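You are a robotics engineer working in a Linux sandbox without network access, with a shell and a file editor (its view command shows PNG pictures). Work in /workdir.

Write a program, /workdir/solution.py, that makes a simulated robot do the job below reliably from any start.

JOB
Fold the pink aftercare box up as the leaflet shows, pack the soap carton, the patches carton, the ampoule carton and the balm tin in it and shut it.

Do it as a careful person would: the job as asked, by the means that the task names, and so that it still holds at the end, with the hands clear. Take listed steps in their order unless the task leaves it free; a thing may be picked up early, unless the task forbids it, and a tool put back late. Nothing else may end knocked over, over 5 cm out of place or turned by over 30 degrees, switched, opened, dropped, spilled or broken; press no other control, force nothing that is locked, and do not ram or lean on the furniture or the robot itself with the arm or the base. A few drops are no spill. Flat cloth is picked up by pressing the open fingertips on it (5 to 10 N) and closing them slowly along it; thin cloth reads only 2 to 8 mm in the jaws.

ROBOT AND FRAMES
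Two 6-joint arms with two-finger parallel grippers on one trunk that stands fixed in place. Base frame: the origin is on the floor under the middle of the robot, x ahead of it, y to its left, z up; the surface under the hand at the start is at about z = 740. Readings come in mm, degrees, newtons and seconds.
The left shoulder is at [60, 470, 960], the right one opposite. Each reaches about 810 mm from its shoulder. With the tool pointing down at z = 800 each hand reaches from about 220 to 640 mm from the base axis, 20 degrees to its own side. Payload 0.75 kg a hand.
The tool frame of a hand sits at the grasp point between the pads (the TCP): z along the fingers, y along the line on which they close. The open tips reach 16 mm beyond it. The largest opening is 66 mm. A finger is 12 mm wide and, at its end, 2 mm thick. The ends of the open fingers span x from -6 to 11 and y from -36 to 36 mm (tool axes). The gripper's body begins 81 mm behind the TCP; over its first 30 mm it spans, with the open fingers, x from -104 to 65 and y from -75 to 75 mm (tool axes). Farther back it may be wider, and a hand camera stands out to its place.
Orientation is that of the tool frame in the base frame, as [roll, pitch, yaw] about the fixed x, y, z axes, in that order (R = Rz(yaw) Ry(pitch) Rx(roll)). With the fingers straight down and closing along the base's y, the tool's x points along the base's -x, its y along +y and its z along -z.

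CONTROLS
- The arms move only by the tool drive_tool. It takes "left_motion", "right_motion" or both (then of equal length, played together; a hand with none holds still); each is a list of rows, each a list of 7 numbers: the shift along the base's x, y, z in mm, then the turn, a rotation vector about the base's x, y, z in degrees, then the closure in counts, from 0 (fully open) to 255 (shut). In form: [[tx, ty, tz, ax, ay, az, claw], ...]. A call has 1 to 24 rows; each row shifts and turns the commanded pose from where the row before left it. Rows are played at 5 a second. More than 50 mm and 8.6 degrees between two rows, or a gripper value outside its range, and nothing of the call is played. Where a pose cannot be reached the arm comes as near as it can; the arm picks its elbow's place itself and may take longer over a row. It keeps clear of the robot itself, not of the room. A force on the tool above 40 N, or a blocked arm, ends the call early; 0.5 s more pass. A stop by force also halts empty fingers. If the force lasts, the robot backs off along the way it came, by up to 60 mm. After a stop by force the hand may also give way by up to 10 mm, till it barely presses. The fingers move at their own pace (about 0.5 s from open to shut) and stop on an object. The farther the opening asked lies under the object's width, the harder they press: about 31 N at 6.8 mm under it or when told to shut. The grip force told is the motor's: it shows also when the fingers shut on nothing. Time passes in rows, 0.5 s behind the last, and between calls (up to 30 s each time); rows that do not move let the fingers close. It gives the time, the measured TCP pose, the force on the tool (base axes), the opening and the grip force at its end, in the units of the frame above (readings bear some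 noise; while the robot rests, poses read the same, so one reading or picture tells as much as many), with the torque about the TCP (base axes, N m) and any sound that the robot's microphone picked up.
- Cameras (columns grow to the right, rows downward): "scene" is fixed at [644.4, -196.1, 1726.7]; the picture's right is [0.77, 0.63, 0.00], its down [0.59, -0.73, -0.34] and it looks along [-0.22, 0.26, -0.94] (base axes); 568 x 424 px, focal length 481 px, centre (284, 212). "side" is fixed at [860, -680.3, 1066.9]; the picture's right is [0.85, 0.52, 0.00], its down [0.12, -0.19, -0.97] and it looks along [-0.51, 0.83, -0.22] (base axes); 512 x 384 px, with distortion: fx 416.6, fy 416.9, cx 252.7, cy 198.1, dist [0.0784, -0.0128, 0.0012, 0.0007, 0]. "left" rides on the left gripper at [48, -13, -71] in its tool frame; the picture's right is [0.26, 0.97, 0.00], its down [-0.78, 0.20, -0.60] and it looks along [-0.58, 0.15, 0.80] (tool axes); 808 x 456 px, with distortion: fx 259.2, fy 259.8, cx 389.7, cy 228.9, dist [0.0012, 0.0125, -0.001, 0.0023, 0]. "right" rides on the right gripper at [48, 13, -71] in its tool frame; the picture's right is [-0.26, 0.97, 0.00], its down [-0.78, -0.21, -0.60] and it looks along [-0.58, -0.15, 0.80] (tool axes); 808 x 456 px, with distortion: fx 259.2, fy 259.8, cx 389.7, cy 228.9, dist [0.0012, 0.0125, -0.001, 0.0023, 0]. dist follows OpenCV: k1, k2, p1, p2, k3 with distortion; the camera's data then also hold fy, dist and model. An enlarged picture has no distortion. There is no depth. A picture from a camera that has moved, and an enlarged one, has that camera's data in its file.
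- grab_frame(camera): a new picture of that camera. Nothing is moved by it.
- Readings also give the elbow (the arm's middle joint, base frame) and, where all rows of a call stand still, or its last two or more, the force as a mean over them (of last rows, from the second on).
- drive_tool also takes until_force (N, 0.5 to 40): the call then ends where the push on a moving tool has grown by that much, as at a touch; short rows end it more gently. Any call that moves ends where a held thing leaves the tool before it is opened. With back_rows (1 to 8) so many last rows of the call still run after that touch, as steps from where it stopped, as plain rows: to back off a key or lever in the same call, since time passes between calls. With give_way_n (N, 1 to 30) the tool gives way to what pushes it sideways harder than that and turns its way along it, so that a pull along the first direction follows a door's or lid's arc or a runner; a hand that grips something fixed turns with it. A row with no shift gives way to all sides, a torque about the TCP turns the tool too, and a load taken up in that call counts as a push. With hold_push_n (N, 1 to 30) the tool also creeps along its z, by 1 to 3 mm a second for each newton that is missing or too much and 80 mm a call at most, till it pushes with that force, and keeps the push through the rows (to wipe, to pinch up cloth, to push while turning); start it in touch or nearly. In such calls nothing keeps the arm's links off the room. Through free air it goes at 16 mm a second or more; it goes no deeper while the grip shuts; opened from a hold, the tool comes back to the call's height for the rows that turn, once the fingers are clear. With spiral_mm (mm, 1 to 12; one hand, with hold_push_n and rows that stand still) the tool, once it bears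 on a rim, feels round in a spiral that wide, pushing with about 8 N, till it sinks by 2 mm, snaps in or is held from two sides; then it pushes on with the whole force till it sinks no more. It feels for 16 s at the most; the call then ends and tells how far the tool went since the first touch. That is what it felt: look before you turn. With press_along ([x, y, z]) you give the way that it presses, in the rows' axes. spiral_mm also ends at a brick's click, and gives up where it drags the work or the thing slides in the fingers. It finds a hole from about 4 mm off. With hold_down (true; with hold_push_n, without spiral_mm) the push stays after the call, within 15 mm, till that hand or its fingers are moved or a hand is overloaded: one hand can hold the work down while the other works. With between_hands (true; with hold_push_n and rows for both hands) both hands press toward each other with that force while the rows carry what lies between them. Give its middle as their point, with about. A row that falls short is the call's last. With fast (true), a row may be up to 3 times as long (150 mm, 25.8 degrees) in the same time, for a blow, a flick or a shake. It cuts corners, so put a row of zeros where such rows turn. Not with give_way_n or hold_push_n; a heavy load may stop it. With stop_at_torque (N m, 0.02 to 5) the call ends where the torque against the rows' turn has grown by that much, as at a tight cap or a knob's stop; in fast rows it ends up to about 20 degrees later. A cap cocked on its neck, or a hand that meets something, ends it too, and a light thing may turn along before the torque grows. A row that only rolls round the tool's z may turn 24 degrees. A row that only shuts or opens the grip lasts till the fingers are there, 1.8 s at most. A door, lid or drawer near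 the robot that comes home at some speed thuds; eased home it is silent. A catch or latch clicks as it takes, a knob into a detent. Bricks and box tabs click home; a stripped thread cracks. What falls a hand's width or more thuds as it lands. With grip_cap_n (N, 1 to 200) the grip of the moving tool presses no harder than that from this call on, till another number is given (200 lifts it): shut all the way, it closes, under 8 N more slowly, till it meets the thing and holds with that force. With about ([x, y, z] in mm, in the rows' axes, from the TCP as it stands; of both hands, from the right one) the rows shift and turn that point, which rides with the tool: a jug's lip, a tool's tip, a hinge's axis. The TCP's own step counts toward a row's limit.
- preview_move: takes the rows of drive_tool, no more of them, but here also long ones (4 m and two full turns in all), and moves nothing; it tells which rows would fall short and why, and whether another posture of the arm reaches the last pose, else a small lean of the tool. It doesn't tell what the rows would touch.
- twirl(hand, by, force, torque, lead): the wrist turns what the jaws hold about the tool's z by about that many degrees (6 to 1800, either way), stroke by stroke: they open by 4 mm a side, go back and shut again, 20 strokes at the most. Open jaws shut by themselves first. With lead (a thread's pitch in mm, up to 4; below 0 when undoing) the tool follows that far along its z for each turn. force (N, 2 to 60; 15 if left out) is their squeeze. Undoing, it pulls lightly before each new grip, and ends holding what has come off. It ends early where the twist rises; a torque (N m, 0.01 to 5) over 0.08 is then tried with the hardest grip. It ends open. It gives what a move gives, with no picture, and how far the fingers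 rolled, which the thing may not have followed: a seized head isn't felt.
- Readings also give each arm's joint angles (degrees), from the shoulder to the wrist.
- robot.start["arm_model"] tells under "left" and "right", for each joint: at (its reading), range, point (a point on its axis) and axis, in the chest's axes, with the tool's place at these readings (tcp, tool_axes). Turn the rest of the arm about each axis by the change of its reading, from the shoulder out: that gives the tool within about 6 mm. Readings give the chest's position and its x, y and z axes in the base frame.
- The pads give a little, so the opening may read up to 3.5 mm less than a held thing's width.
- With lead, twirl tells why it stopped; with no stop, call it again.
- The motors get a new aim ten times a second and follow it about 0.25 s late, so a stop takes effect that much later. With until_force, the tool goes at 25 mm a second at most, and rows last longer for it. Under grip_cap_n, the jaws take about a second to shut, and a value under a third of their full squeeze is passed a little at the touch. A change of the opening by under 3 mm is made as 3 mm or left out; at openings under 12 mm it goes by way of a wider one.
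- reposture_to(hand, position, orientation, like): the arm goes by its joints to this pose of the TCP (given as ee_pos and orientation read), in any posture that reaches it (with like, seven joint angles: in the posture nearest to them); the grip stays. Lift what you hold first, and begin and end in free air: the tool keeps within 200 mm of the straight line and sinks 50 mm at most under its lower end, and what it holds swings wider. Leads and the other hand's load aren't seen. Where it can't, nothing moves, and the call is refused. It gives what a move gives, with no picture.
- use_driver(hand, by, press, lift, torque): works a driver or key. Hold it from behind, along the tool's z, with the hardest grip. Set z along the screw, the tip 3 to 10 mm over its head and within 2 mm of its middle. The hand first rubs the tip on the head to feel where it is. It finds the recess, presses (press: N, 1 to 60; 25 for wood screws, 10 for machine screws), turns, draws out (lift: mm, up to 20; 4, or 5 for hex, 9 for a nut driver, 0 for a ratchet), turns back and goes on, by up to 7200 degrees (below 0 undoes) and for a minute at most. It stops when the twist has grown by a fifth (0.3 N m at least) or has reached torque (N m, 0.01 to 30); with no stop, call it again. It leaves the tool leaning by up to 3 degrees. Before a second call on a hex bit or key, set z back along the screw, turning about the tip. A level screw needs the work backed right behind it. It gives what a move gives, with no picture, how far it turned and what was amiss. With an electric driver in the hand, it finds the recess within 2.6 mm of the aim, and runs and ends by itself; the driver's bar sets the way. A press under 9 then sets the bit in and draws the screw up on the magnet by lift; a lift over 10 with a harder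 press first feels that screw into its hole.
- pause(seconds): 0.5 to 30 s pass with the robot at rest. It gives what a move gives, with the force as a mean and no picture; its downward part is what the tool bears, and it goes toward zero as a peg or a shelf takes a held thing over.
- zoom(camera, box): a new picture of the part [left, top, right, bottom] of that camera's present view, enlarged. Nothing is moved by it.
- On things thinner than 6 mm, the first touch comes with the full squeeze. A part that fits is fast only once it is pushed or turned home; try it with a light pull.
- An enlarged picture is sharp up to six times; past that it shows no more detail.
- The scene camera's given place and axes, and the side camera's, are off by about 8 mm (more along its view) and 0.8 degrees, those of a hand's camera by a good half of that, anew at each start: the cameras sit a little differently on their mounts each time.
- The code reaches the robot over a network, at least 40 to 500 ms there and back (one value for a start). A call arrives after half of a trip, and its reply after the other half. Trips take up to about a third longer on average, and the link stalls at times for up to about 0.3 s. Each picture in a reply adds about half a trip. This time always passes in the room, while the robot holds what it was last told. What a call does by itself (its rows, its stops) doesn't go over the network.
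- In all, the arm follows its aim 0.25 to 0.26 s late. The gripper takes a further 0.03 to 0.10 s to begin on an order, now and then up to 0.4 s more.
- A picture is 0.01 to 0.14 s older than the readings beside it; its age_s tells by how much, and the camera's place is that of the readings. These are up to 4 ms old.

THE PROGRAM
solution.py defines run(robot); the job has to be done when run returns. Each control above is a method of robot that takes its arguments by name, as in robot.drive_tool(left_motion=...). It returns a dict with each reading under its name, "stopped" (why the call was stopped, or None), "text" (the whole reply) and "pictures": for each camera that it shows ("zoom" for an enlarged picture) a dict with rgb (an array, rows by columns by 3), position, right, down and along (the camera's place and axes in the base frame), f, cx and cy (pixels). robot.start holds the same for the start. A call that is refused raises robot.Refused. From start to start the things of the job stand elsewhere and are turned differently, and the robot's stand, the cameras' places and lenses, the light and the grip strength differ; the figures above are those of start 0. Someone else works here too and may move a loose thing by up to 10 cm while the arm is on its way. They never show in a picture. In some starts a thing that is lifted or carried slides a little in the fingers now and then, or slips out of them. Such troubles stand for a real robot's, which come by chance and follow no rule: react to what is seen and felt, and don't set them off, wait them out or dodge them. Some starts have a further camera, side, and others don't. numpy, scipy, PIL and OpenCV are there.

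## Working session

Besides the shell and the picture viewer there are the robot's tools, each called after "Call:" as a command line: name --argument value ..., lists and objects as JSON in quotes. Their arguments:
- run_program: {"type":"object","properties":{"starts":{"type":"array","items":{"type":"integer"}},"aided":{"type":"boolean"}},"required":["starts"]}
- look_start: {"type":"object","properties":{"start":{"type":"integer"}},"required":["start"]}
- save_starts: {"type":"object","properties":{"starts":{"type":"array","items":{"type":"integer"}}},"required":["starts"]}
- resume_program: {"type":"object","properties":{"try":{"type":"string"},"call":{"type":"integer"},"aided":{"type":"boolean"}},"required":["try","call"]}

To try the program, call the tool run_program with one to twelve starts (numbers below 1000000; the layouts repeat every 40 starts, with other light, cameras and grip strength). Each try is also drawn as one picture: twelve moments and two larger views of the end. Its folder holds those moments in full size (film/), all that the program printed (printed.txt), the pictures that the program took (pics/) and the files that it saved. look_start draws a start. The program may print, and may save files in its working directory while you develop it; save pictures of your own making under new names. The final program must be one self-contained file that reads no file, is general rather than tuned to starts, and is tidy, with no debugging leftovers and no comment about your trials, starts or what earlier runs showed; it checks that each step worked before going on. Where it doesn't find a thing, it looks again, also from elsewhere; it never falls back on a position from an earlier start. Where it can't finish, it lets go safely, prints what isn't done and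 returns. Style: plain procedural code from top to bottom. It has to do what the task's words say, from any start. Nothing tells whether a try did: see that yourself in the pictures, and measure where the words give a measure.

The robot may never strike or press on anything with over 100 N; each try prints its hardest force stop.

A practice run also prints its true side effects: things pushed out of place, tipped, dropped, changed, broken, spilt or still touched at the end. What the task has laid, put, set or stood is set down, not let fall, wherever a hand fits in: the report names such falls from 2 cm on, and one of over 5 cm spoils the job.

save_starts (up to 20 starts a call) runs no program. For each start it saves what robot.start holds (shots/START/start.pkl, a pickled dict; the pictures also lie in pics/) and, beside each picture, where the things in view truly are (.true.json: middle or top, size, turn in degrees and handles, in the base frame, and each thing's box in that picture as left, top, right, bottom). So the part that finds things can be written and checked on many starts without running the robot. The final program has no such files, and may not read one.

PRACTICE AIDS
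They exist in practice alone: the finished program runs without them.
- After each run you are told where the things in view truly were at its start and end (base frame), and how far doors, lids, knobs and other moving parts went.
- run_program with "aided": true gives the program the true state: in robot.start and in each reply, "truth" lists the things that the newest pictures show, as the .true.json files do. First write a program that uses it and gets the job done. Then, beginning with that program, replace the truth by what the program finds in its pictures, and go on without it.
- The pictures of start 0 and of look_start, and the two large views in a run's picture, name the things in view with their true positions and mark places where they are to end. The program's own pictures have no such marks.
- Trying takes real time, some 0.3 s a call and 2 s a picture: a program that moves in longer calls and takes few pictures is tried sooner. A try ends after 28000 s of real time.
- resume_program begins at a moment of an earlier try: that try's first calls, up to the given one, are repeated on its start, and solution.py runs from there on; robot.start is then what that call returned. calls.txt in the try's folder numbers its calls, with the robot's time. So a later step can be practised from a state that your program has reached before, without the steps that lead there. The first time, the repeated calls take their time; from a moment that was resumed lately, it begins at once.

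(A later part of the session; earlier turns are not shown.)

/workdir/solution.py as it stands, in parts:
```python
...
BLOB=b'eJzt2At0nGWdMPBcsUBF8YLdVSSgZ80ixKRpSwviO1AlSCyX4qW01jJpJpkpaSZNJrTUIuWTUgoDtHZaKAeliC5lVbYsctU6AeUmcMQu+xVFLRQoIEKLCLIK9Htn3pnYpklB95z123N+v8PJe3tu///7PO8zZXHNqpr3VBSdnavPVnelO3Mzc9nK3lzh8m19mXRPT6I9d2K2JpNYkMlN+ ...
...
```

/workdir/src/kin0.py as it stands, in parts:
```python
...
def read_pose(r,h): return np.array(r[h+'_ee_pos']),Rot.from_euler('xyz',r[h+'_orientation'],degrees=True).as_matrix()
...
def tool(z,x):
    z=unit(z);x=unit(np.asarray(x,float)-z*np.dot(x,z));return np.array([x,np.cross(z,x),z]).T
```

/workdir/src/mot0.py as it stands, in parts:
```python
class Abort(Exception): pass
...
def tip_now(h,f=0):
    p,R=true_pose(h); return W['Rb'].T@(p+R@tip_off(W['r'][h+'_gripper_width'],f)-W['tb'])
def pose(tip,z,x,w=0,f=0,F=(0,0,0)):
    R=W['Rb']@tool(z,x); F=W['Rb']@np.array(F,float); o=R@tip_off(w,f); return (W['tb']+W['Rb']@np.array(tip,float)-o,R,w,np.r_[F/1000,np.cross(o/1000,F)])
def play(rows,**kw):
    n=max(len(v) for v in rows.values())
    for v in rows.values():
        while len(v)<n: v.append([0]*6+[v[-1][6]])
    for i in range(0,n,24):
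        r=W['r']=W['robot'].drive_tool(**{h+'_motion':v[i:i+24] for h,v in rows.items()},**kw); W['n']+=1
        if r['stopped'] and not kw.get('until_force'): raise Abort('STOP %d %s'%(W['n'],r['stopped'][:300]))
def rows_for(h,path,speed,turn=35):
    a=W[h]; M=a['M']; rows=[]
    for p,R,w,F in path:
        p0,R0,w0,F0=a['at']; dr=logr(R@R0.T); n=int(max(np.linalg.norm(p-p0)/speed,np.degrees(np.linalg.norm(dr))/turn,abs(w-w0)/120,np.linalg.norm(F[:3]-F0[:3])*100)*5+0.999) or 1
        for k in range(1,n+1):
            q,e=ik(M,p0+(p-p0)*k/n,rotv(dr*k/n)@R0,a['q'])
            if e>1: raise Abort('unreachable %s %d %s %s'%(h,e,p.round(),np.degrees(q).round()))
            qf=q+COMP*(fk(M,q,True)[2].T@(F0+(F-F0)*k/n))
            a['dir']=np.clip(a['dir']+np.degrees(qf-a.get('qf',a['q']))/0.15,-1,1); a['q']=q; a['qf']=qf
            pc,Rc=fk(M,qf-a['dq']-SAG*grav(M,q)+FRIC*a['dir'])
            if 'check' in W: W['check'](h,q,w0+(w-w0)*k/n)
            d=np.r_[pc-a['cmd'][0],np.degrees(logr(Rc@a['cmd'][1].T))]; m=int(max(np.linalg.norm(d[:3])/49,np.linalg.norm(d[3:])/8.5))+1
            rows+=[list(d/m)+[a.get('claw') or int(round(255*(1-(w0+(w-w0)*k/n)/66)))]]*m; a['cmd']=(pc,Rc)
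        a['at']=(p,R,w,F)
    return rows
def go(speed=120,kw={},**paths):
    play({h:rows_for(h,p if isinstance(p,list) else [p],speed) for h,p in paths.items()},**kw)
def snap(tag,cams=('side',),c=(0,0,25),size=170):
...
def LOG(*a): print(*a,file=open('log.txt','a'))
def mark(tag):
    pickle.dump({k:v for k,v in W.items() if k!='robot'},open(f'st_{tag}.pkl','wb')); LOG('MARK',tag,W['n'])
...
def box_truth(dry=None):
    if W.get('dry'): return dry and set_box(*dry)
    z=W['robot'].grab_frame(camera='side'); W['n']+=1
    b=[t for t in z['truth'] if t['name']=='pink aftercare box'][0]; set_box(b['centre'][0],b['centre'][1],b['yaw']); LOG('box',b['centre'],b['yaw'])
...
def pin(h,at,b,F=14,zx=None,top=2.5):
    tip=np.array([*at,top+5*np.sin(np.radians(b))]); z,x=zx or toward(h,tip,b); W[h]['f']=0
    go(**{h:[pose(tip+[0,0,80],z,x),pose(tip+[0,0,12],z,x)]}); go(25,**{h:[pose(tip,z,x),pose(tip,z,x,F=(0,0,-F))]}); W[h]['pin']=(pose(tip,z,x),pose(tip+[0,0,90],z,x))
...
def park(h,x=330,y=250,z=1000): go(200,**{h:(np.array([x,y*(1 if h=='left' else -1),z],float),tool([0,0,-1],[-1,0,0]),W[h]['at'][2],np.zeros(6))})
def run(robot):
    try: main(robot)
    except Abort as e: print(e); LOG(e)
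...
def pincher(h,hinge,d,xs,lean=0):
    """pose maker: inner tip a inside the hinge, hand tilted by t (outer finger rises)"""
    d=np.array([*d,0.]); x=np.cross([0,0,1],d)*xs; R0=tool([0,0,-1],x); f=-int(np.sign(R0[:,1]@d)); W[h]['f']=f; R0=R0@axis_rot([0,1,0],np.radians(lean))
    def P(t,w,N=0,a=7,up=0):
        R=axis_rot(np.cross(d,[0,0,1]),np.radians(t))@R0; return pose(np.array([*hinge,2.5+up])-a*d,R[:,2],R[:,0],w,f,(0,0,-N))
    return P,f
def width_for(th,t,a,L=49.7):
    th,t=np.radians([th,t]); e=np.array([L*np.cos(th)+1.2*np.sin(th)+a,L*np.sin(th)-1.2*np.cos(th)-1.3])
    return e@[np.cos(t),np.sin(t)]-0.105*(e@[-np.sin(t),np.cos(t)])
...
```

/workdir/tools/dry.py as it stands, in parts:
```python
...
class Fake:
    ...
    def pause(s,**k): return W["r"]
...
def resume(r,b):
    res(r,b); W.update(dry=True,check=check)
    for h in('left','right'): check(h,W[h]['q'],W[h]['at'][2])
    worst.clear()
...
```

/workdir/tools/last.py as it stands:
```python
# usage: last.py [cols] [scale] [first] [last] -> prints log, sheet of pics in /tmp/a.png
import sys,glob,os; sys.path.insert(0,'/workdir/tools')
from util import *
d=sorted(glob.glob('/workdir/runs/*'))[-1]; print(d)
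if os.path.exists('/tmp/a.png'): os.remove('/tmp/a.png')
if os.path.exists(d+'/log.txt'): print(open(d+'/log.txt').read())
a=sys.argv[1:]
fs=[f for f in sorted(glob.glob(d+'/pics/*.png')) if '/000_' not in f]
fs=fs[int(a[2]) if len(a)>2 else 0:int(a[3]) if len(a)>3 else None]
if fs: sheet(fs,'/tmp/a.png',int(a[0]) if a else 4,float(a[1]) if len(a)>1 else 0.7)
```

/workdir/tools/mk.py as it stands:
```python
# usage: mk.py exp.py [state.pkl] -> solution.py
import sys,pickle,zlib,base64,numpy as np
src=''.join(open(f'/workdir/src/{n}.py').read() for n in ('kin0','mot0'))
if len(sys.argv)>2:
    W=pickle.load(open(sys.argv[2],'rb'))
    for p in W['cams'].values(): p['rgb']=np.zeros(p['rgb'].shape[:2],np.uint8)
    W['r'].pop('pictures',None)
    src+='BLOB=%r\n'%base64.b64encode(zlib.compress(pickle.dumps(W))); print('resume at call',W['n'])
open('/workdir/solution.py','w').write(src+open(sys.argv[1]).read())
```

```bash
cd /workdir; python3 tools/last.py 5 0.5 1 | sed "s/('r'.*//"
```

```text
/workdir/runs/025_start5
box [367.0, 117.0, 742.0] -43.0
hold0 74 {'box': [368.0, 117.0, 741.0, -43.0, 0], 'ls': 122, 'rs': 1} ('l', [-65.1, 15.9, 36.6], [-6.9, 6.5, 1.7]) 
rel 76 {'box': [368.0, 117.0, 741.0, -44.0, 0], 'ls': 61, 'rs': 1} ('l', [-113.1, 15.1, 41.1], [3.7, -4.7, -2.2]) 
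hold10 79 {'box': [368.0, 117.0, 741.0, -44.0, 0], 'ls': 123, 'rs': 1} ('l', [-64.2, 15.0, 37.4], [-5.0, 3.9, 2.0]) 
rel 81 {'box': [368.0, 117.0, 741.0, -44.0, 0], 'ls': 72, 'rs': 1} ('l', [-114.0, 15.3, 41.3], [4.7, -4.5, -3.2]) 
hold30 84 {'box': [369.0, 117.0, 741.0, -44.0, 0], 'ls': 121, 'rs': 1} ('l', [-64.0, 14.9, 38.4], [-6.9, 6.0, 1.8]) 
rel 86 {'box': [369.0, 117.0, 741.0, -44.0, 0], 'ls': 72, 'rs': 1} ('l', [-114.3, 15.1, 40.9], [4.5, -4.3, -2.6]) 
hold60 90 {'box': [369.0, 117.0, 741.0, -44.0, 0], 'ls': 120, 'rs': 1} ('l', [-63.6, 14.4, 38.4], [-6.8, 5.7, 0.3]) 
rel 92 {'box': [369.0, 117.0, 741.0, -44.0, 0], 'ls': 72, 'rs': 1} ('l', [-113.9, 15.0, 41.2], [5.1, -3.6, -2.0]) 
hold120 98 {'box': [370.0, 117.0, 741.0, -45.0, 0], 'ls': 120, 'rs': 1} ('l', [-63.4, 14.0, 38.5], [-7.5, 5.4, 2.8]) 
rel 100 {'box': [370.0, 117.0, 741.0, -45.0, 0], 'ls': 72, 'rs': 1} ('l', [-114.5, 14.7, 40.5], [5.3, -3.8, -2.4]) 
later 103 {'box': [370.0, 117.0, 741.0, -45.0, 0], 'ls': 72, 'rs': 1} ('l', [-114.5, 14.7, 40.5], [5.3, -3.8, -2.4]) 
MARK ls 103
```

```bash
cd /workdir
cat > exp/e4.py <<'E'
def wait(s):
    for i in range(0,s,30): W['robot'].pause(seconds=min(30,s-i)); W['n']+=1
def main(robot):
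    resume(robot,BLOB); h='left'; C=(-70,0,25)
    P,f=pincher(h,(-86.5,0),(-1,0),1); go(left=[P(15,66,0),P(15,66,0,7,70)]); box_truth()
    x=[0,-1,0]; f=W[h]['f']=int(np.sign(-tool([.2,0,-1],x)[2,1]))
    def P(t,r,Fr=0,Ft=0,dz=0,b=12,w=50):
        t,b=np.radians([t,b]); c,s=np.cos(t),np.sin(t); return pose([-86.5-r*c-1.2*s,15,1.2+r*s-1.2*c+dz],[np.sin(b),0,-np.cos(b)],x,w,f,(Fr*c+Ft*s,0,-Fr*s+Ft*c))
    go(left=[P(30,56,dz=40),P(30,54,dz=-15)]); pin('right',(70,-30),28,16)
    go(60,left=[P(30,48,2,1,dz=-15),P(45,48,2,2,dz=-15),P(60,48,1,3,dz=-13),P(75,41,0,2),P(90,42,0,4),P(105,42,0,5),P(120,42,0,6,w=30,b=17)]); snap(120,('side',),C,130)
    for t in (128,136,144,152):
        go(20,left=[P(t,42,0,6,w=20,b=17)]); snap(t,('side',),C,130)
    wait(6)
    go(60,left=[P(135,42,0,2,w=20,b=17),P(115,42,0,2,w=20,b=17),P(100,42,0,2),P(75,42),P(55,48)]); snap('rel',('side',),C,130); mark('ls')
E
python3 tools/mk.py exp/e4.py runs/023_start5/st_s2.pkl && python3 tools/dry.py
```

```text
resume at call 66
120 128 136 144 152 rel 
```

Call:
resume_program --try "023_start5" --call 66 --aided true

```text
start 5: the program ran to its end; ended at 136 s after 18 calls; force stops 0; side effects: care box is still touched; picture: runs/026_start5/film.png
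truly, at the start (base frame, mm): pink aftercare box middle [338.0, 89.0, 741.0], turned -21.0 degrees; soap carton middle [477.0, -87.0, 758.0], turned -48.0 degrees; pink aftercare box inside top [339.0, 91.0, 743.0], turned -21.0 degrees; patches carton middle [626.0, -88.0, 757.0], turned -48.0 degrees; ampoule carton middle [559.0, -13.0, 757.0], turned -48.0 degrees; balm tin middle [544.0, -161.0, 757.0], turned -48.0 degrees; pink aftercare box back wall middle [371.0, 176.0, 741.0], turned to -0.0 degrees (shut 90.0, open 0.0); pink aftercare box front wall middle [306.0, 3.0, 741.0], turned to -0.0 degrees (shut 90.0, open 0.0); pink aftercare box left side middle [233.0, 129.0, 741.0], turned to -0.0 degrees (shut 90.0, open 0.0); pink aftercare box right side middle [443.0, 50.0, 741.0], turned to -0.0 degrees (shut 90.0, open 0.0); pink aftercare box left back ear middle [266.0, 215.0, 741.0], turned to 0.0 degrees (shut 90.0, open 0.0); pink aftercare box wall top middle [295.0, -24.0, 741.0], turned to -0.0 degrees (shut 90.0, open 0.0); pink aftercare box right back ear middle [475.0, 136.0, 741.0], turned to 0.0 degrees (shut 90.0, open 0.0); pink aftercare box left front ear middle [201.0, 42.0, 741.0], turned to -0.0 degrees (shut 90.0, open 0.0); pink aftercare box right front ear middle [410.0, -37.0, 741.0], turned to -0.0 degrees (shut 90.0, open 0.0); pink aftercare box inner wall middle [285.0, -51.0, 741.0], turned to -0.0 degrees (shut 90.0, open 0.0)
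truly, at the end (base frame, mm): pink aftercare box middle [368.0, 118.0, 741.0], turned -44.0 degrees; soap carton middle [480.0, -94.0, 758.0], turned -46.0 degrees; pink aftercare box inside top [369.0, 119.0, 743.0], turned -44.0 degrees; patches carton middle [628.0, -90.0, 757.0], turned -46.0 degrees; ampoule carton middle [559.0, -18.0, 757.0], turned -46.0 degrees; balm tin middle [549.0, -166.0, 757.0], turned -46.0 degrees; pink aftercare box left side middle [305.0, 178.0, 767.0], turned to 88.1 degrees (shut 90.0, open 0.0); pink aftercare box right side middle [449.0, 40.0, 742.0], turned to 1.3 degrees (shut 90.0, open 0.0); pink aftercare box right front ear middle [386.0, -27.0, 742.0], turned to 0.0 degrees (shut 90.0, open 0.0); pink aftercare box left back ear middle [360.0, 250.0, 767.0], turned to -20.2 degrees (shut 90.0, open 0.0); pink aftercare box front wall middle [305.0, 51.0, 742.0], turned to 0.2 degrees (shut 90.0, open 0.0); pink aftercare box left front ear middle [235.0, 119.0, 767.0], turned to -20.2 degrees (shut 90.0, open 0.0); pink aftercare box wall top middle [285.0, 30.0, 742.0], turned to -0.0 degrees (shut 90.0, open 0.0); pink aftercare box inner wall middle [265.0, 9.0, 742.0], turned to -0.0 degrees (shut 90.0, open 0.0); pink aftercare box right back ear middle [513.0, 107.0, 742.0], turned to 0.0 degrees (shut 90.0, open 0.0); pink aftercare box back wall middle [432.0, 184.0, 742.0], turned to 0.0 degrees (shut 90.0, open 0.0)
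truly, parts that move: pink aftercare box back wall turns from 90 (shut) to 0 (open) degrees: -0 at the start, -0 to -0 on the way, 0 at the end; pink aftercare box front wall turns from 90 (shut) to 0 (open) degrees: -0 at the start, -0 to 0.3 on the way, 0.2 at the end; pink aftercare box left side turns from 90 (shut) to 0 (open) degrees: -0 at the start, -0 to 150 on the way, 88.1 at the end; pink aftercare box right side turns from 90 (shut) to 0 (open) degrees: -0 at the start, -0 to 1.3 on the way, 1.3 at the end; pink aftercare box left back ear turns from 90 (shut) to 0 (open) degrees: 0 at the start, -41.5 to 0 on the way, -20.2 at the end; pink aftercare box wall top turns from 90 (shut) to 0 (open) degrees: -0 at the start, -0 to -0 on the way, -0 at the end; pink aftercare box right back ear turns from 90 (shut) to 0 (open) degrees: 0 at the start, 0 to 0 on the way, 0 at the end; pink aftercare box left front ear turns from 90 (shut) to 0 (open) degrees: -0 at the start, -41.6 to -0 on the way, -20.2 at the end
```

```bash
cd /workdir; python3 tools/last.py 5 0.5 1 | sed "s/('r'.*//"
```

```text
/workdir/runs/026_start5
box [367.0, 117.0, 742.0] -43.0
120 73 {'box': [368.0, 118.0, 742.0, -43.0, 0], 'ls': 115, 'rs': 1} ('l', [-70.6, 16.1, 36.5], [2.7, -2.0, -3.4]) 
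128 75 {'box': [368.0, 118.0, 741.0, -43.0, 0], 'ls': 126, 'rs': 1} ('l', [-63.0, 15.7, 33.0], [0.3, 0.3, 4.4]) 
136 77 {'box': [368.0, 118.0, 741.0, -43.0, 0], 'ls': 135, 'rs': 1, 'lbe': -1, 'lfe': -1} ('l', [-58.2, 15.9, 28.8], [-6.2, 7.2, 4.2]) 
144 79 {'box': [368.0, 118.0, 741.0, -43.0, 0], 'ls': 141, 'rs': 1, 'lbe': -11, 'lfe': -11} ('l', [-55.7, 15.6, 26.1], [-7.1, 9.0, 8.9]) 
152 81 {'box': [368.0, 118.0, 741.0, -44.0, 0], 'ls': 147, 'rs': 1, 'lbe': -27, 'lfe': -27} ('l', [-52.7, 15.7, 22.5], [-11.1, 12.2, 15.4]) 
rel 84 {'box': [368.0, 118.0, 741.0, -44.0, 0], 'ls': 88, 'rs': 1, 'lbe': -20, 'lfe': -20} ('l', [-115.7, 15.5, 40.9], [4.6, -3.1, -3.1]) 
MARK ls 84
```

```bash
cd /workdir
python3 - <<'E'
s=open('/workdir/src/mot0.py').read()
s=s.replace("if r['stopped'] and not kw.get('until_force'): raise Abort('STOP %d %s'%(W['n'],r['stopped'][:300]))",
"""if r['stopped']:
            LOG('STOP',W['n'],r['stopped'][:80])
            if 'limit' in r['stopped']: raise Abort('force stop')
            for h in rows: W[h]['cmd']=read_pose(r,h)
            return r['stopped']
        if 'heard' in r.get('text','') or 'click' in r.get('text',''): LOG('SOUND',W['n'],[l for l in r['text'].split('\\n') if 'heard' in l or 'click' in l][0][-100:])""")
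s=s.replace("abs(w-w0)/120","abs(w-w0)/min(120,speed*.7)").replace("    play({h:rows_for","    return play({h:rows_for")
s=s.replace("[a.get('claw') or int(round(255*(1-(w0+(w-w0)*k/n)/66)))]","[a.get('claw') or int(round(255*min(1,1-(w0+(w-w0)*k/n-a.get('squeeze',0))/66)))]")
i=s.index('def width_for'); s=s[:i]+'''def wait(s):
    W['robot'].pause(seconds=s); W['n']+=1
def width_for(th,t,a,L):
    """opening at which the outer finger holds the panel at th"""
    th,t=np.radians([th,t]); n=np.array([np.sin(th),-np.cos(th)]); o=np.array([a,-1.3])+1.25*n; e=o+L*np.array([np.cos(th),np.sin(th)]); c=np.array([np.cos(t),np.sin(t)])
    s=e@[-c[1],c[0]]; tip=o@n/(c@n)
    return max(e@c-0.105*s,tip) if th-t>0.9 else e@c-0.105*s
def G(h): LOG('   grip',W['r'][h+'_gripper_width'],W['r'][h+'_grip_force'])
def flat_fold(name,hinge,d,xs,L,goal,a=7,h='left',C=None,cams=('side',)):
    P,f=pincher(h,hinge,d,xs); g=lambda v,p,**k: go(v,k,**{h:p}); w=min(66,L+a+7); A=W[h]; C=[*hinge,20]
    g(120,[P(3,w,0,a,75),P(3,w,0,a,10)]); g(20,[P(3,w,0,a),P(3,w,12,a)]); zi=tip_now(h,f)[2]; e1=tip_now(h,-f)[2]-zi-w*np.sin(np.radians(3))
    g(20,[P(-2.3,w,12,a),P(-7,w,12,a,w*0.083)]); zo=tip_now(h,-f)[2]; e2=zo-tip_now(h,f)[2]+w*np.sin(np.radians(7))
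    t=np.degrees((zo-zi-(e1+e2)/2)/w)-0.5 if not W.get('dry') else -3; LOG(name,'V',round(zi,1),round(zo,1),round(t,1))
    g(20,[P(t,w,20,a)]); A['claw']=255
    g(60,[P(t,L+a+1,20,a)]*3,grip_cap_n=7); G(h)
    g(100,[P(48,L+a-3,20,a)]); G(h); w1=W['r'][h+'_gripper_width']; A['claw']=0; A['squeeze']=3
    g(60,[P(48,w1 if not W.get('dry') else L+a-3,18,a)]*15); snap('s1',cams,C,90); A['squeeze']=0
    a2=min(30,61-L*np.cos(np.radians(28)))
    g(60,[P(48,66,12,a),P(2,66,8,a),P(2,66,0,a),P(2,66,0,a,7),P(2,66,0,a2,7)]); g(25,[P(2,66,0,a2),P(2,66,18,a2)]); snap('rel',cams,C,90)
    A['squeeze']=2.5; path=[]; s=L*np.sin(np.radians(30))
    for t in (2,10,20,30):
        th=t+np.degrees(np.arcsin((s+a2*np.sin(np.radians(t)))/L)); path.append(P(t,width_for(th,t,a2,L),20,a2))
    for k in (.25,.5,.75,1): t=30+min(1,2*k)*12; path.append(P(t,width_for(th+(goal-th)*k,t,a2,L),20,a2))
    g(35,path,grip_cap_n=18); G(h); wait(6); snap('s2',cams,C,90); A['squeeze']=0
    g(40,[P(42,50,10,a2),P(5,66,6,a2),P(5,66,0,a2)]); g(120,[P(5,66,0,a2,75)]); snap('rel',cams,C,90); box_truth()
'''+s[s.index('def run(robot)'):] if s.index('def run(robot)')>i else s[:i]+'''def wait(s):
    W['robot'].pause(seconds=s); W['n']+=1
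'''
open('/tmp/m.py','w').write(s)
E
grep -n "^def " src/mot0.py | tr '\n' ' '
```

```text
4:def grav(M,q): 9:def set_box(x,y,yaw): W['Rb']=axis_rot([0,0,1],np.radians(yaw)); W['tb']=np.array([x,y,740.]) 10:def true_pose(h,r=None): 12:def tip_off(w,f): return np.array([2.5,f*w/2,16.]) 13:def tip_now(h,f=0): 15:def pose(tip,z,x,w=0,f=0,F=(0,0,0)): 17:def play(rows,**kw): 24:def rows_for(h,path,speed,turn=35): 39:def go(speed=120,kw={},**paths): 41:def snap(tag,cams=('side',),c=(0,0,25),size=170): 57:def LOG(*a): print(*a,file=open('log.txt','a')) 58:def mark(tag): 60:def begin(robot,dq): 66:def resume(robot,blob): 71:def box_truth(dry=None): 75:def drag(h,at,d,z=(0,0,-1),x=(-1,0,0),F=12): 82:def toward(h,tip,b): 85:def pin(h,at,b,F=14,zx=None,top=2.5): 88:def unpin(h): go(**{h:list(W[h]['pin'])}) 89:def park(h,x=330,y=250,z=1000): go(200,**{h:(np.array([x,y*(1 if h=='left' else -1),z],float),tool([0,0,-1],[-1,0,0]),W[h]['at'][2],np.zeros(6))}) 90:def run(robot): 93:def shift2(x,y,yaw,N=11): 104:def pincher(h,hinge,d,xs,lean=0): 110:def width_for(th,t,a,L=49.7): 113:def G(h): LOG('   grip',W['r'][h+'_gripper_width'],W['r'][h+'_grip_force']) 114:def pinch(h,P,f,L=49.7,a=7,top=45,w=64): 
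```

```bash
cd /workdir; ls; ls exp tools src runs
```

```text
exp
pics
runs
shots
solution.py
src
start0
tools
exp:
e1.py
e2.py
e3.py
e4.py

runs:
003_start4
004_start5
005_start5
006_start0
006_start4
006_start5
007_start0
007_start4
007_start5
008_start0
009_start0
010_start5
011_start5
012_start5
013_start5
014_start5
015_start5
016_start5
017_start5
018_start5
019_start5
020_start5
021_start5
022_start5
023_start5
024_start5
025_start5
026_start5

src:
kin0.py
mot0.py
vis0.py

tools:
dry.py
last.py
mk.py
util.py
```

```bash
cd /workdir; cat src/kin0.py; echo ------; cat /tmp/m.py; echo -----; diff /tmp/m.py src/mot0.py
```

```text
import numpy as np, time, pickle
from scipy.spatial.transform import Rotation as Rot
JOINTS=[0,1,3,4,5,6]
def rotv(v): return Rot.from_rotvec(v).as_matrix()
def logr(R): return Rot.from_matrix(R).as_rotvec()
def unit(v): v=np.asarray(v,float); return v/np.linalg.norm(v)
def axis_rot(a,t):
    K=np.array([[0,-a[2],a[1]],[a[2],0,-a[0]],[-a[1],a[0],0]])
    return np.eye(3)+np.sin(t)*K+(1-np.cos(t))*K@K
def make_model(start,hand):
    m=start['arm_model'][hand]; c=np.array([0,0,960.])
    U,_,Vt=np.linalg.svd(np.array(m['tool_axes']).T)
    return dict(at=np.radians(m['at'])[JOINTS],point=np.array(m['point'])[JOINTS]+c,axis=np.array([unit(m['axis'][j]) for j in JOINTS]),tcp=np.array(m['tcp'])+c,R=U@Vt,range=np.radians(m['range'])[JOINTS])
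def fk(m,q,jac=False):
    R=np.eye(3);t=np.zeros(3);A=[];P=[]
    for a,p,d in zip(m['axis'],m['point'],q-m['at']):
        A.append(R@a);P.append(R@p+t)
        r=axis_rot(a,d); t=t+R@(p-r@p); R=R@r
    p=R@m['tcp']+t
    if not jac: return p,R@m['R']
    A=np.array(A);P=np.array(P)
    return p,R@m['R'],np.vstack([np.cross(A,p-P).T,A.T]),P
def ik(m,p,R,q):
    q=np.array(q,float);w=np.array([1,1,1,200,200,200.])
    for i in range(60):
        p1,R1,J,_=fk(m,q,True); e=np.r_[p-p1,logr(R@R1.T)]*w
        if np.abs(e).max()<0.01: break
        J=J*w[:,None]; d=np.linalg.solve(J.T@J+4*np.eye(6),J.T@e)
        q=np.clip(q+d*min(1,0.4/np.abs(d).max()),m['range'][:,0],m['range'][:,1])
    return q,np.linalg.norm(e)
def read_pose(r,h): return np.array(r[h+'_ee_pos']),Rot.from_euler('xyz',r[h+'_orientation'],degrees=True).as_matrix()
def read_q(r,h): return np.radians(r[h+'_joint angles'])[JOINTS]
def tool(z,x):
    z=unit(z);x=unit(np.asarray(x,float)-z*np.dot(x,z));return np.array([x,np.cross(z,x),z]).T
------
class Abort(Exception): pass
SAG=np.radians([0,0.15,0.1,0.6,0.55,0]); FRIC=np.radians([0.24,0.8,0.6,0.2,0.2,0.42])
COMP=np.radians([.72,.22,.27,1.5,.62,5]); W={'log':[]}
def grav(M,q):
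    p,R,J,P=fk(M,q,True); A=J[3:].T; tau=np.zeros(6)
    for m,c,l in [(0.8,(P[1]+P[2])/2,2),(0.45,(P[2]+P[3])/2,3),(0.45,P[4]*.7+P[3]*.3,4),(0.15,P[5],5),(0.75,p-R[:,2]*115-R[:,0]*10,6)]:
        tau[:l]+=(A[:l]*np.cross((c-P[:l])/1000,[0,0,-9.81*m])).sum(1)
    return tau
def set_box(x,y,yaw): W['Rb']=axis_rot([0,0,1],np.radians(yaw)); W['tb']=np.array([x,y,740.])
def true_pose(h,r=None):
    a=W[h]; r=r or W['r']; q=ik(a['M'],*read_pose(r,h),read_q(r,h))[0]; return fk(a['M'],q+a['dq'])
def tip_off(w,f): return np.array([2.5,f*w/2,16.])
def tip_now(h,f=0):
    p,R=true_pose(h); return W['Rb'].T@(p+R@tip_off(W['r'][h+'_gripper_width'],f)-W['tb'])
def pose(tip,z,x,w=0,f=0,F=(0,0,0)):
    R=W['Rb']@tool(z,x); F=W['Rb']@np.array(F,float); o=R@tip_off(w,f); return (W['tb']+W['Rb']@np.array(tip,float)-o,R,w,np.r_[F/1000,np.cross(o/1000,F)])
def play(rows,**kw):
    n=max(len(v) for v in rows.values())
    for v in rows.values():
        while len(v)<n: v.append([0]*6+[v[-1][6]])
    for i in range(0,n,24):
        r=W['r']=W['robot'].drive_tool(**{h+'_motion':v[i:i+24] for h,v in rows.items()},**kw); W['n']+=1
        if r['stopped']:
            LOG('STOP',W['n'],r['stopped'][:80])
            if 'limit' in r['stopped']: raise Abort('force stop')
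            for h in rows: W[h]['cmd']=read_pose(r,h)
            return r['stopped']
        if 'heard' in r.get('text','') or 'click' in r.get('text',''): LOG('SOUND',W['n'],[l for l in r['text'].split('\n') if 'heard' in l or 'click' in l][0][-100:])
def rows_for(h,path,speed,turn=35):
    a=W[h]; M=a['M']; rows=[]
    for p,R,w,F in path:
        p0,R0,w0,F0=a['at']; dr=logr(R@R0.T); n=int(max(np.linalg.norm(p-p0)/speed,np.degrees(np.linalg.norm(dr))/turn,abs(w-w0)/min(120,speed*.7),np.linalg.norm(F[:3]-F0[:3])*100)*5+0.999) or 1
        for k in range(1,n+1):
            q,e=ik(M,p0+(p-p0)*k/n,rotv(dr*k/n)@R0,a['q'])
            if e>1: raise Abort('unreachable %s %d %s %s'%(h,e,p.round(),np.degrees(q).round()))
            qf=q+COMP*(fk(M,q,True)[2].T@(F0+(F-F0)*k/n))
            a['dir']=np.clip(a['dir']+np.degrees(qf-a.get('qf',a['q']))/0.15,-1,1); a['q']=q; a['qf']=qf
            pc,Rc=fk(M,qf-a['dq']-SAG*grav(M,q)+FRIC*a['dir'])
            if 'check' in W: W['check'](h,q,w0+(w-w0)*k/n)
            d=np.r_[pc-a['cmd'][0],np.degrees(logr(Rc@a['cmd'][1].T))]; m=int(max(np.linalg.norm(d[:3])/49,np.linalg.norm(d[3:])/8.5))+1
            rows+=[list(d/m)+[a.get('claw') or int(round(255*min(1,1-(w0+(w-w0)*k/n-a.get('squeeze',0))/66)))]]*m; a['cmd']=(pc,Rc)
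        a['at']=(p,R,w,F)
    return rows
def go(speed=120,kw={},**paths):
    return play({h:rows_for(h,p if isinstance(p,list) else [p],speed) for h,p in paths.items()},**kw)
def snap(tag,cams=('side',),c=(0,0,25),size=170):
    out={}
    for cam in cams:
        sd=W['cams'][cam]
        if W.get('dry'): continue
        if cam in('left','right'): z=W['robot'].grab_frame(camera=cam); pic=z['pictures'][cam]
        else:
            d=W['tb']+W['Rb']@np.array(c,float)-sd['position']; D=d@sd['along']; u=sd['f']*(d@sd['right'])/D+sd['cx']; v=sd['f']*(d@sd['down'])/D+sd['cy']; w=size*sd['f']/D
            H,Wd=sd['rgb'].shape[:2]
            z=W['robot'].zoom(camera=cam,box=[max(0,int(u-w)),max(0,int(v-w*.75)),min(Wd,int(u+w)),min(H,int(v+w*.75))])
        W['n']+=1
        for t in z.get('truth',[]):
            if 'now' in t: out[''.join(w[0] for w in t['name'].split()[3:]) if t['name'][-3:]!='lid' else 'lid']=round(t['now'])
            elif t['name']=='pink aftercare box': out['box']=t['centre']+[t['yaw'],t['tilt']]
    r=W['r']; LOG(tag,W['n'],{k:v for k,v in out.items() if v},*[(h[0],tip_now(h,W[h].get('f',0)).round(1).tolist(),r[h+'_wrist_force']) for h in('left','right')])
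    return out
def LOG(*a): print(*a,file=open('log.txt','a'))
def mark(tag):
    pickle.dump({k:v for k,v in W.items() if k!='robot'},open(f'st_{tag}.pkl','wb')); LOG('MARK',tag,W['n'])
def begin(robot,dq):
    S=robot.start; W.update(robot=robot,r=S,n=0,cams=S['pictures'])
    for h,s in (('left',1),('right',-1)):
        M=make_model(S,h); p=np.array([330,250*s,1000.]); R=tool([0,0,-1],[-1,0,0])
        W['r']=robot.reposture_to(hand=h,position=list(p),orientation=[180,0,180]); W['n']+=1
        W[h]=dict(M=M,cmd=(p,R),at=(p,R,66,np.zeros(6)),q=ik(M,p,R,read_q(W['r'],h))[0],dq=np.radians(dq[h]),dir=np.zeros(6))
def resume(robot,blob):
    import base64,zlib
    W.update(pickle.loads(zlib.decompress(base64.b64decode(blob)))); W['robot']=robot
DQ5={'left':[-0.3,0,0.3,0.8,-0.7,-2.7],'right':[0,-0.2,0.7,0.9,-1.3,1.0]}

def box_truth(dry=None):
    if W.get('dry'): return dry and set_box(*dry)
    z=W['robot'].grab_frame(camera='side'); W['n']+=1
    b=[t for t in z['truth'] if t['name']=='pink aftercare box'][0]; set_box(b['centre'][0],b['centre'][1],b['yaw']); LOG('box',b['centre'],b['yaw'])
def drag(h,at,d,z=(0,0,-1),x=(-1,0,0),F=12):
    at=np.array(at,float); u=unit(d)*F*0.4; tb=W['tb']+W['Rb']@[*d,0]
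    go(**{h:[pose([*at,40],z,x),pose([*at,15],z,x)]})
    go(30,**{h:[pose([*at,3],z,x),pose([*at,3],z,x,F=(0,0,-F))]}); at=at+d
    go(40,**{h:[pose([*at,3],z,x,F=(u[0],u[1],-F))]})
    go(**{h:[pose([*at,3],z,x),pose([*at,40],z,x)]}); W['tb']=tb; box_truth()

def toward(h,tip,b):
    u=W['Rb'].T@(W['tb']-[60,470 if h=='left' else -470,740])+tip; u[2]=0; u=unit(u); b=np.radians(b)
    return u*np.sin(b)-[0,0,np.cos(b)],-u
def pin(h,at,b,F=14,zx=None,top=2.5):
    tip=np.array([*at,top+5*np.sin(np.radians(b))]); z,x=zx or toward(h,tip,b); W[h]['f']=0
    go(**{h:[pose(tip+[0,0,80],z,x),pose(tip+[0,0,12],z,x)]}); go(25,**{h:[pose(tip,z,x),pose(tip,z,x,F=(0,0,-F))]}); W[h]['pin']=(pose(tip,z,x),pose(tip+[0,0,90],z,x))
def unpin(h): go(**{h:list(W[h]['pin'])})
def park(h,x=330,y=250,z=1000): go(200,**{h:(np.array([x,y*(1 if h=='left' else -1),z],float),tool([0,0,-1],[-1,0,0]),W[h]['at'][2],np.zeros(6))})
def run(robot):
    try: main(robot)
    except Abort as e: print(e); LOG(e)
def shift2(x,y,yaw,N=11):
    at={'right':np.array([30,-30,5.]),'left':np.array([0,190,2.5])}; zx={'right':toward('right',at['right'],28),'left':toward('left',at['left'],0)}
    def P(h,up=0,F=(0,0,0)): return pose(at[h]+[0,0,up],*zx[h],F=F)
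    go(left=P('left',60)); go(**{h:[P(h,60),P(h,12)] for h in at}); go(25,**{h:[P(h),P(h,0,(0,0,-N))] for h in at})
    R0,t0=W['Rb'],W['tb']; y0=np.degrees(np.arctan2(R0[1,0],R0[0,0])); paths={h:[] for h in at}; n=int(max(abs(yaw-y0)/3,np.hypot(x-t0[0],y-t0[1])/8))+2
    set_box(x,y,yaw); d={h:W['Rb'].T@(W['tb']-t0)+at[h]-W['Rb'].T@R0@at[h] for h in at}; a=np.radians(yaw-y0)+1e-6
    F={h:0.4*N*d[h]/np.hypot(np.linalg.norm(d[h]),a*100)+s*0.4*N*a*100/np.hypot(np.linalg.norm(d[h]),a*100)*np.array([0.9,0,0])+[0,0,-N] for h,s in(('right',1),('left',-1))}
    for k in [0,0,0]+list(np.linspace(0,1,n)):
        set_box(t0[0]+(x-t0[0])*k,t0[1]+(y-t0[1])*k,y0+(yaw-y0)*k)
        for h in at: paths[h].append(P(h,0,F[h]))
    go(100,**paths); go(**{h:[P(h),P(h,50)] for h in at}); box_truth()
def pincher(h,hinge,d,xs,lean=0):
    """pose maker: inner tip a inside the hinge, hand tilted by t (outer finger rises)"""
    d=np.array([*d,0.]); x=np.cross([0,0,1],d)*xs; R0=tool([0,0,-1],x); f=-int(np.sign(R0[:,1]@d)); W[h]['f']=f; R0=R0@axis_rot([0,1,0],np.radians(lean))
    def P(t,w,N=0,a=7,up=0):
        R=axis_rot(np.cross(d,[0,0,1]),np.radians(t))@R0; return pose(np.array([*hinge,2.5+up])-a*d,R[:,2],R[:,0],w,f,(0,0,-N))
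    return P,f
def wait(s):
    W['robot'].pause(seconds=s); W['n']+=1
-----
23,28c23
<         if r['stopped']:
<             LOG('STOP',W['n'],r['stopped'][:80])
<             if 'limit' in r['stopped']: raise Abort('force stop')
<             for h in rows: W[h]['cmd']=read_pose(r,h)
<             return r['stopped']
<         if 'heard' in r.get('text','') or 'click' in r.get('text',''): LOG('SOUND',W['n'],[l for l in r['text'].split('\n') if 'heard' in l or 'click' in l][0][-100:])
---
>         if r['stopped'] and not kw.get('until_force'): raise Abort('STOP %d %s'%(W['n'],r['stopped'][:300]))
32c27
<         p0,R0,w0,F0=a['at']; dr=logr(R@R0.T); n=int(max(np.linalg.norm(p-p0)/speed,np.degrees(np.linalg.norm(dr))/turn,abs(w-w0)/min(120,speed*.7),np.linalg.norm(F[:3]-F0[:3])*100)*5+0.999) or 1
---
>         p0,R0,w0,F0=a['at']; dr=logr(R@R0.T); n=int(max(np.linalg.norm(p-p0)/speed,np.degrees(np.linalg.norm(dr))/turn,abs(w-w0)/120,np.linalg.norm(F[:3]-F0[:3])*100)*5+0.999) or 1
41c36
<             rows+=[list(d/m)+[a.get('claw') or int(round(255*min(1,1-(w0+(w-w0)*k/n-a.get('squeeze',0))/66)))]]*m; a['cmd']=(pc,Rc)
---
>             rows+=[list(d/m)+[a.get('claw') or int(round(255*(1-(w0+(w-w0)*k/n)/66)))]]*m; a['cmd']=(pc,Rc)
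45c40
<     return play({h:rows_for(h,p if isinstance(p,list) else [p],speed) for h,p in paths.items()},**kw)
---
>     play({h:rows_for(h,p if isinstance(p,list) else [p],speed) for h,p in paths.items()},**kw)
115,116c110,121
< def wait(s):
<     W['robot'].pause(seconds=s); W['n']+=1
---
> def width_for(th,t,a,L=49.7):
>     th,t=np.radians([th,t]); e=np.array([L*np.cos(th)+1.2*np.sin(th)+a,L*np.sin(th)-1.2*np.cos(th)-1.3])
>     return e@[np.cos(t),np.sin(t)]-0.105*(e@[-np.sin(t),np.cos(t)])
> def G(h): LOG('   grip',W['r'][h+'_gripper_width'],W['r'][h+'_grip_force'])
> def pinch(h,P,f,L=49.7,a=7,top=45,w=64):
>     g=lambda v,p,**k: go(v,k,**{h:p})
>     g(120,[P(3,w,0,a,50),P(3,w,0,a,10)]); g(20,[P(3,w,0,a),P(3,w,12,a)]); zi=tip_now(h,f)[2]; e1=tip_now(h,-f)[2]-zi-w*np.sin(np.radians(3))
>     g(20,[P(-2.3,w,12,a),P(-7,w,12,a,5.3)]); zo=tip_now(h,-f)[2]; e2=zo-tip_now(h,f)[2]+w*np.sin(np.radians(7))
>     t=np.degrees((zo-zi-(e1+e2)/2)/w)-0.5; LOG('V',round(zi,1),round(zo,1),round(e1,1),round(e2,1),round(t,1))
>     g(20,[P(t,w,20,a)]); W[h]['claw']=255
>     g(30,[P(t,L+a+1,20,a)]*2,grip_cap_n=7); G(h)
>     g(100,[P(top,L+a-2,20,a)]); G(h); W[h]['claw']=0
```

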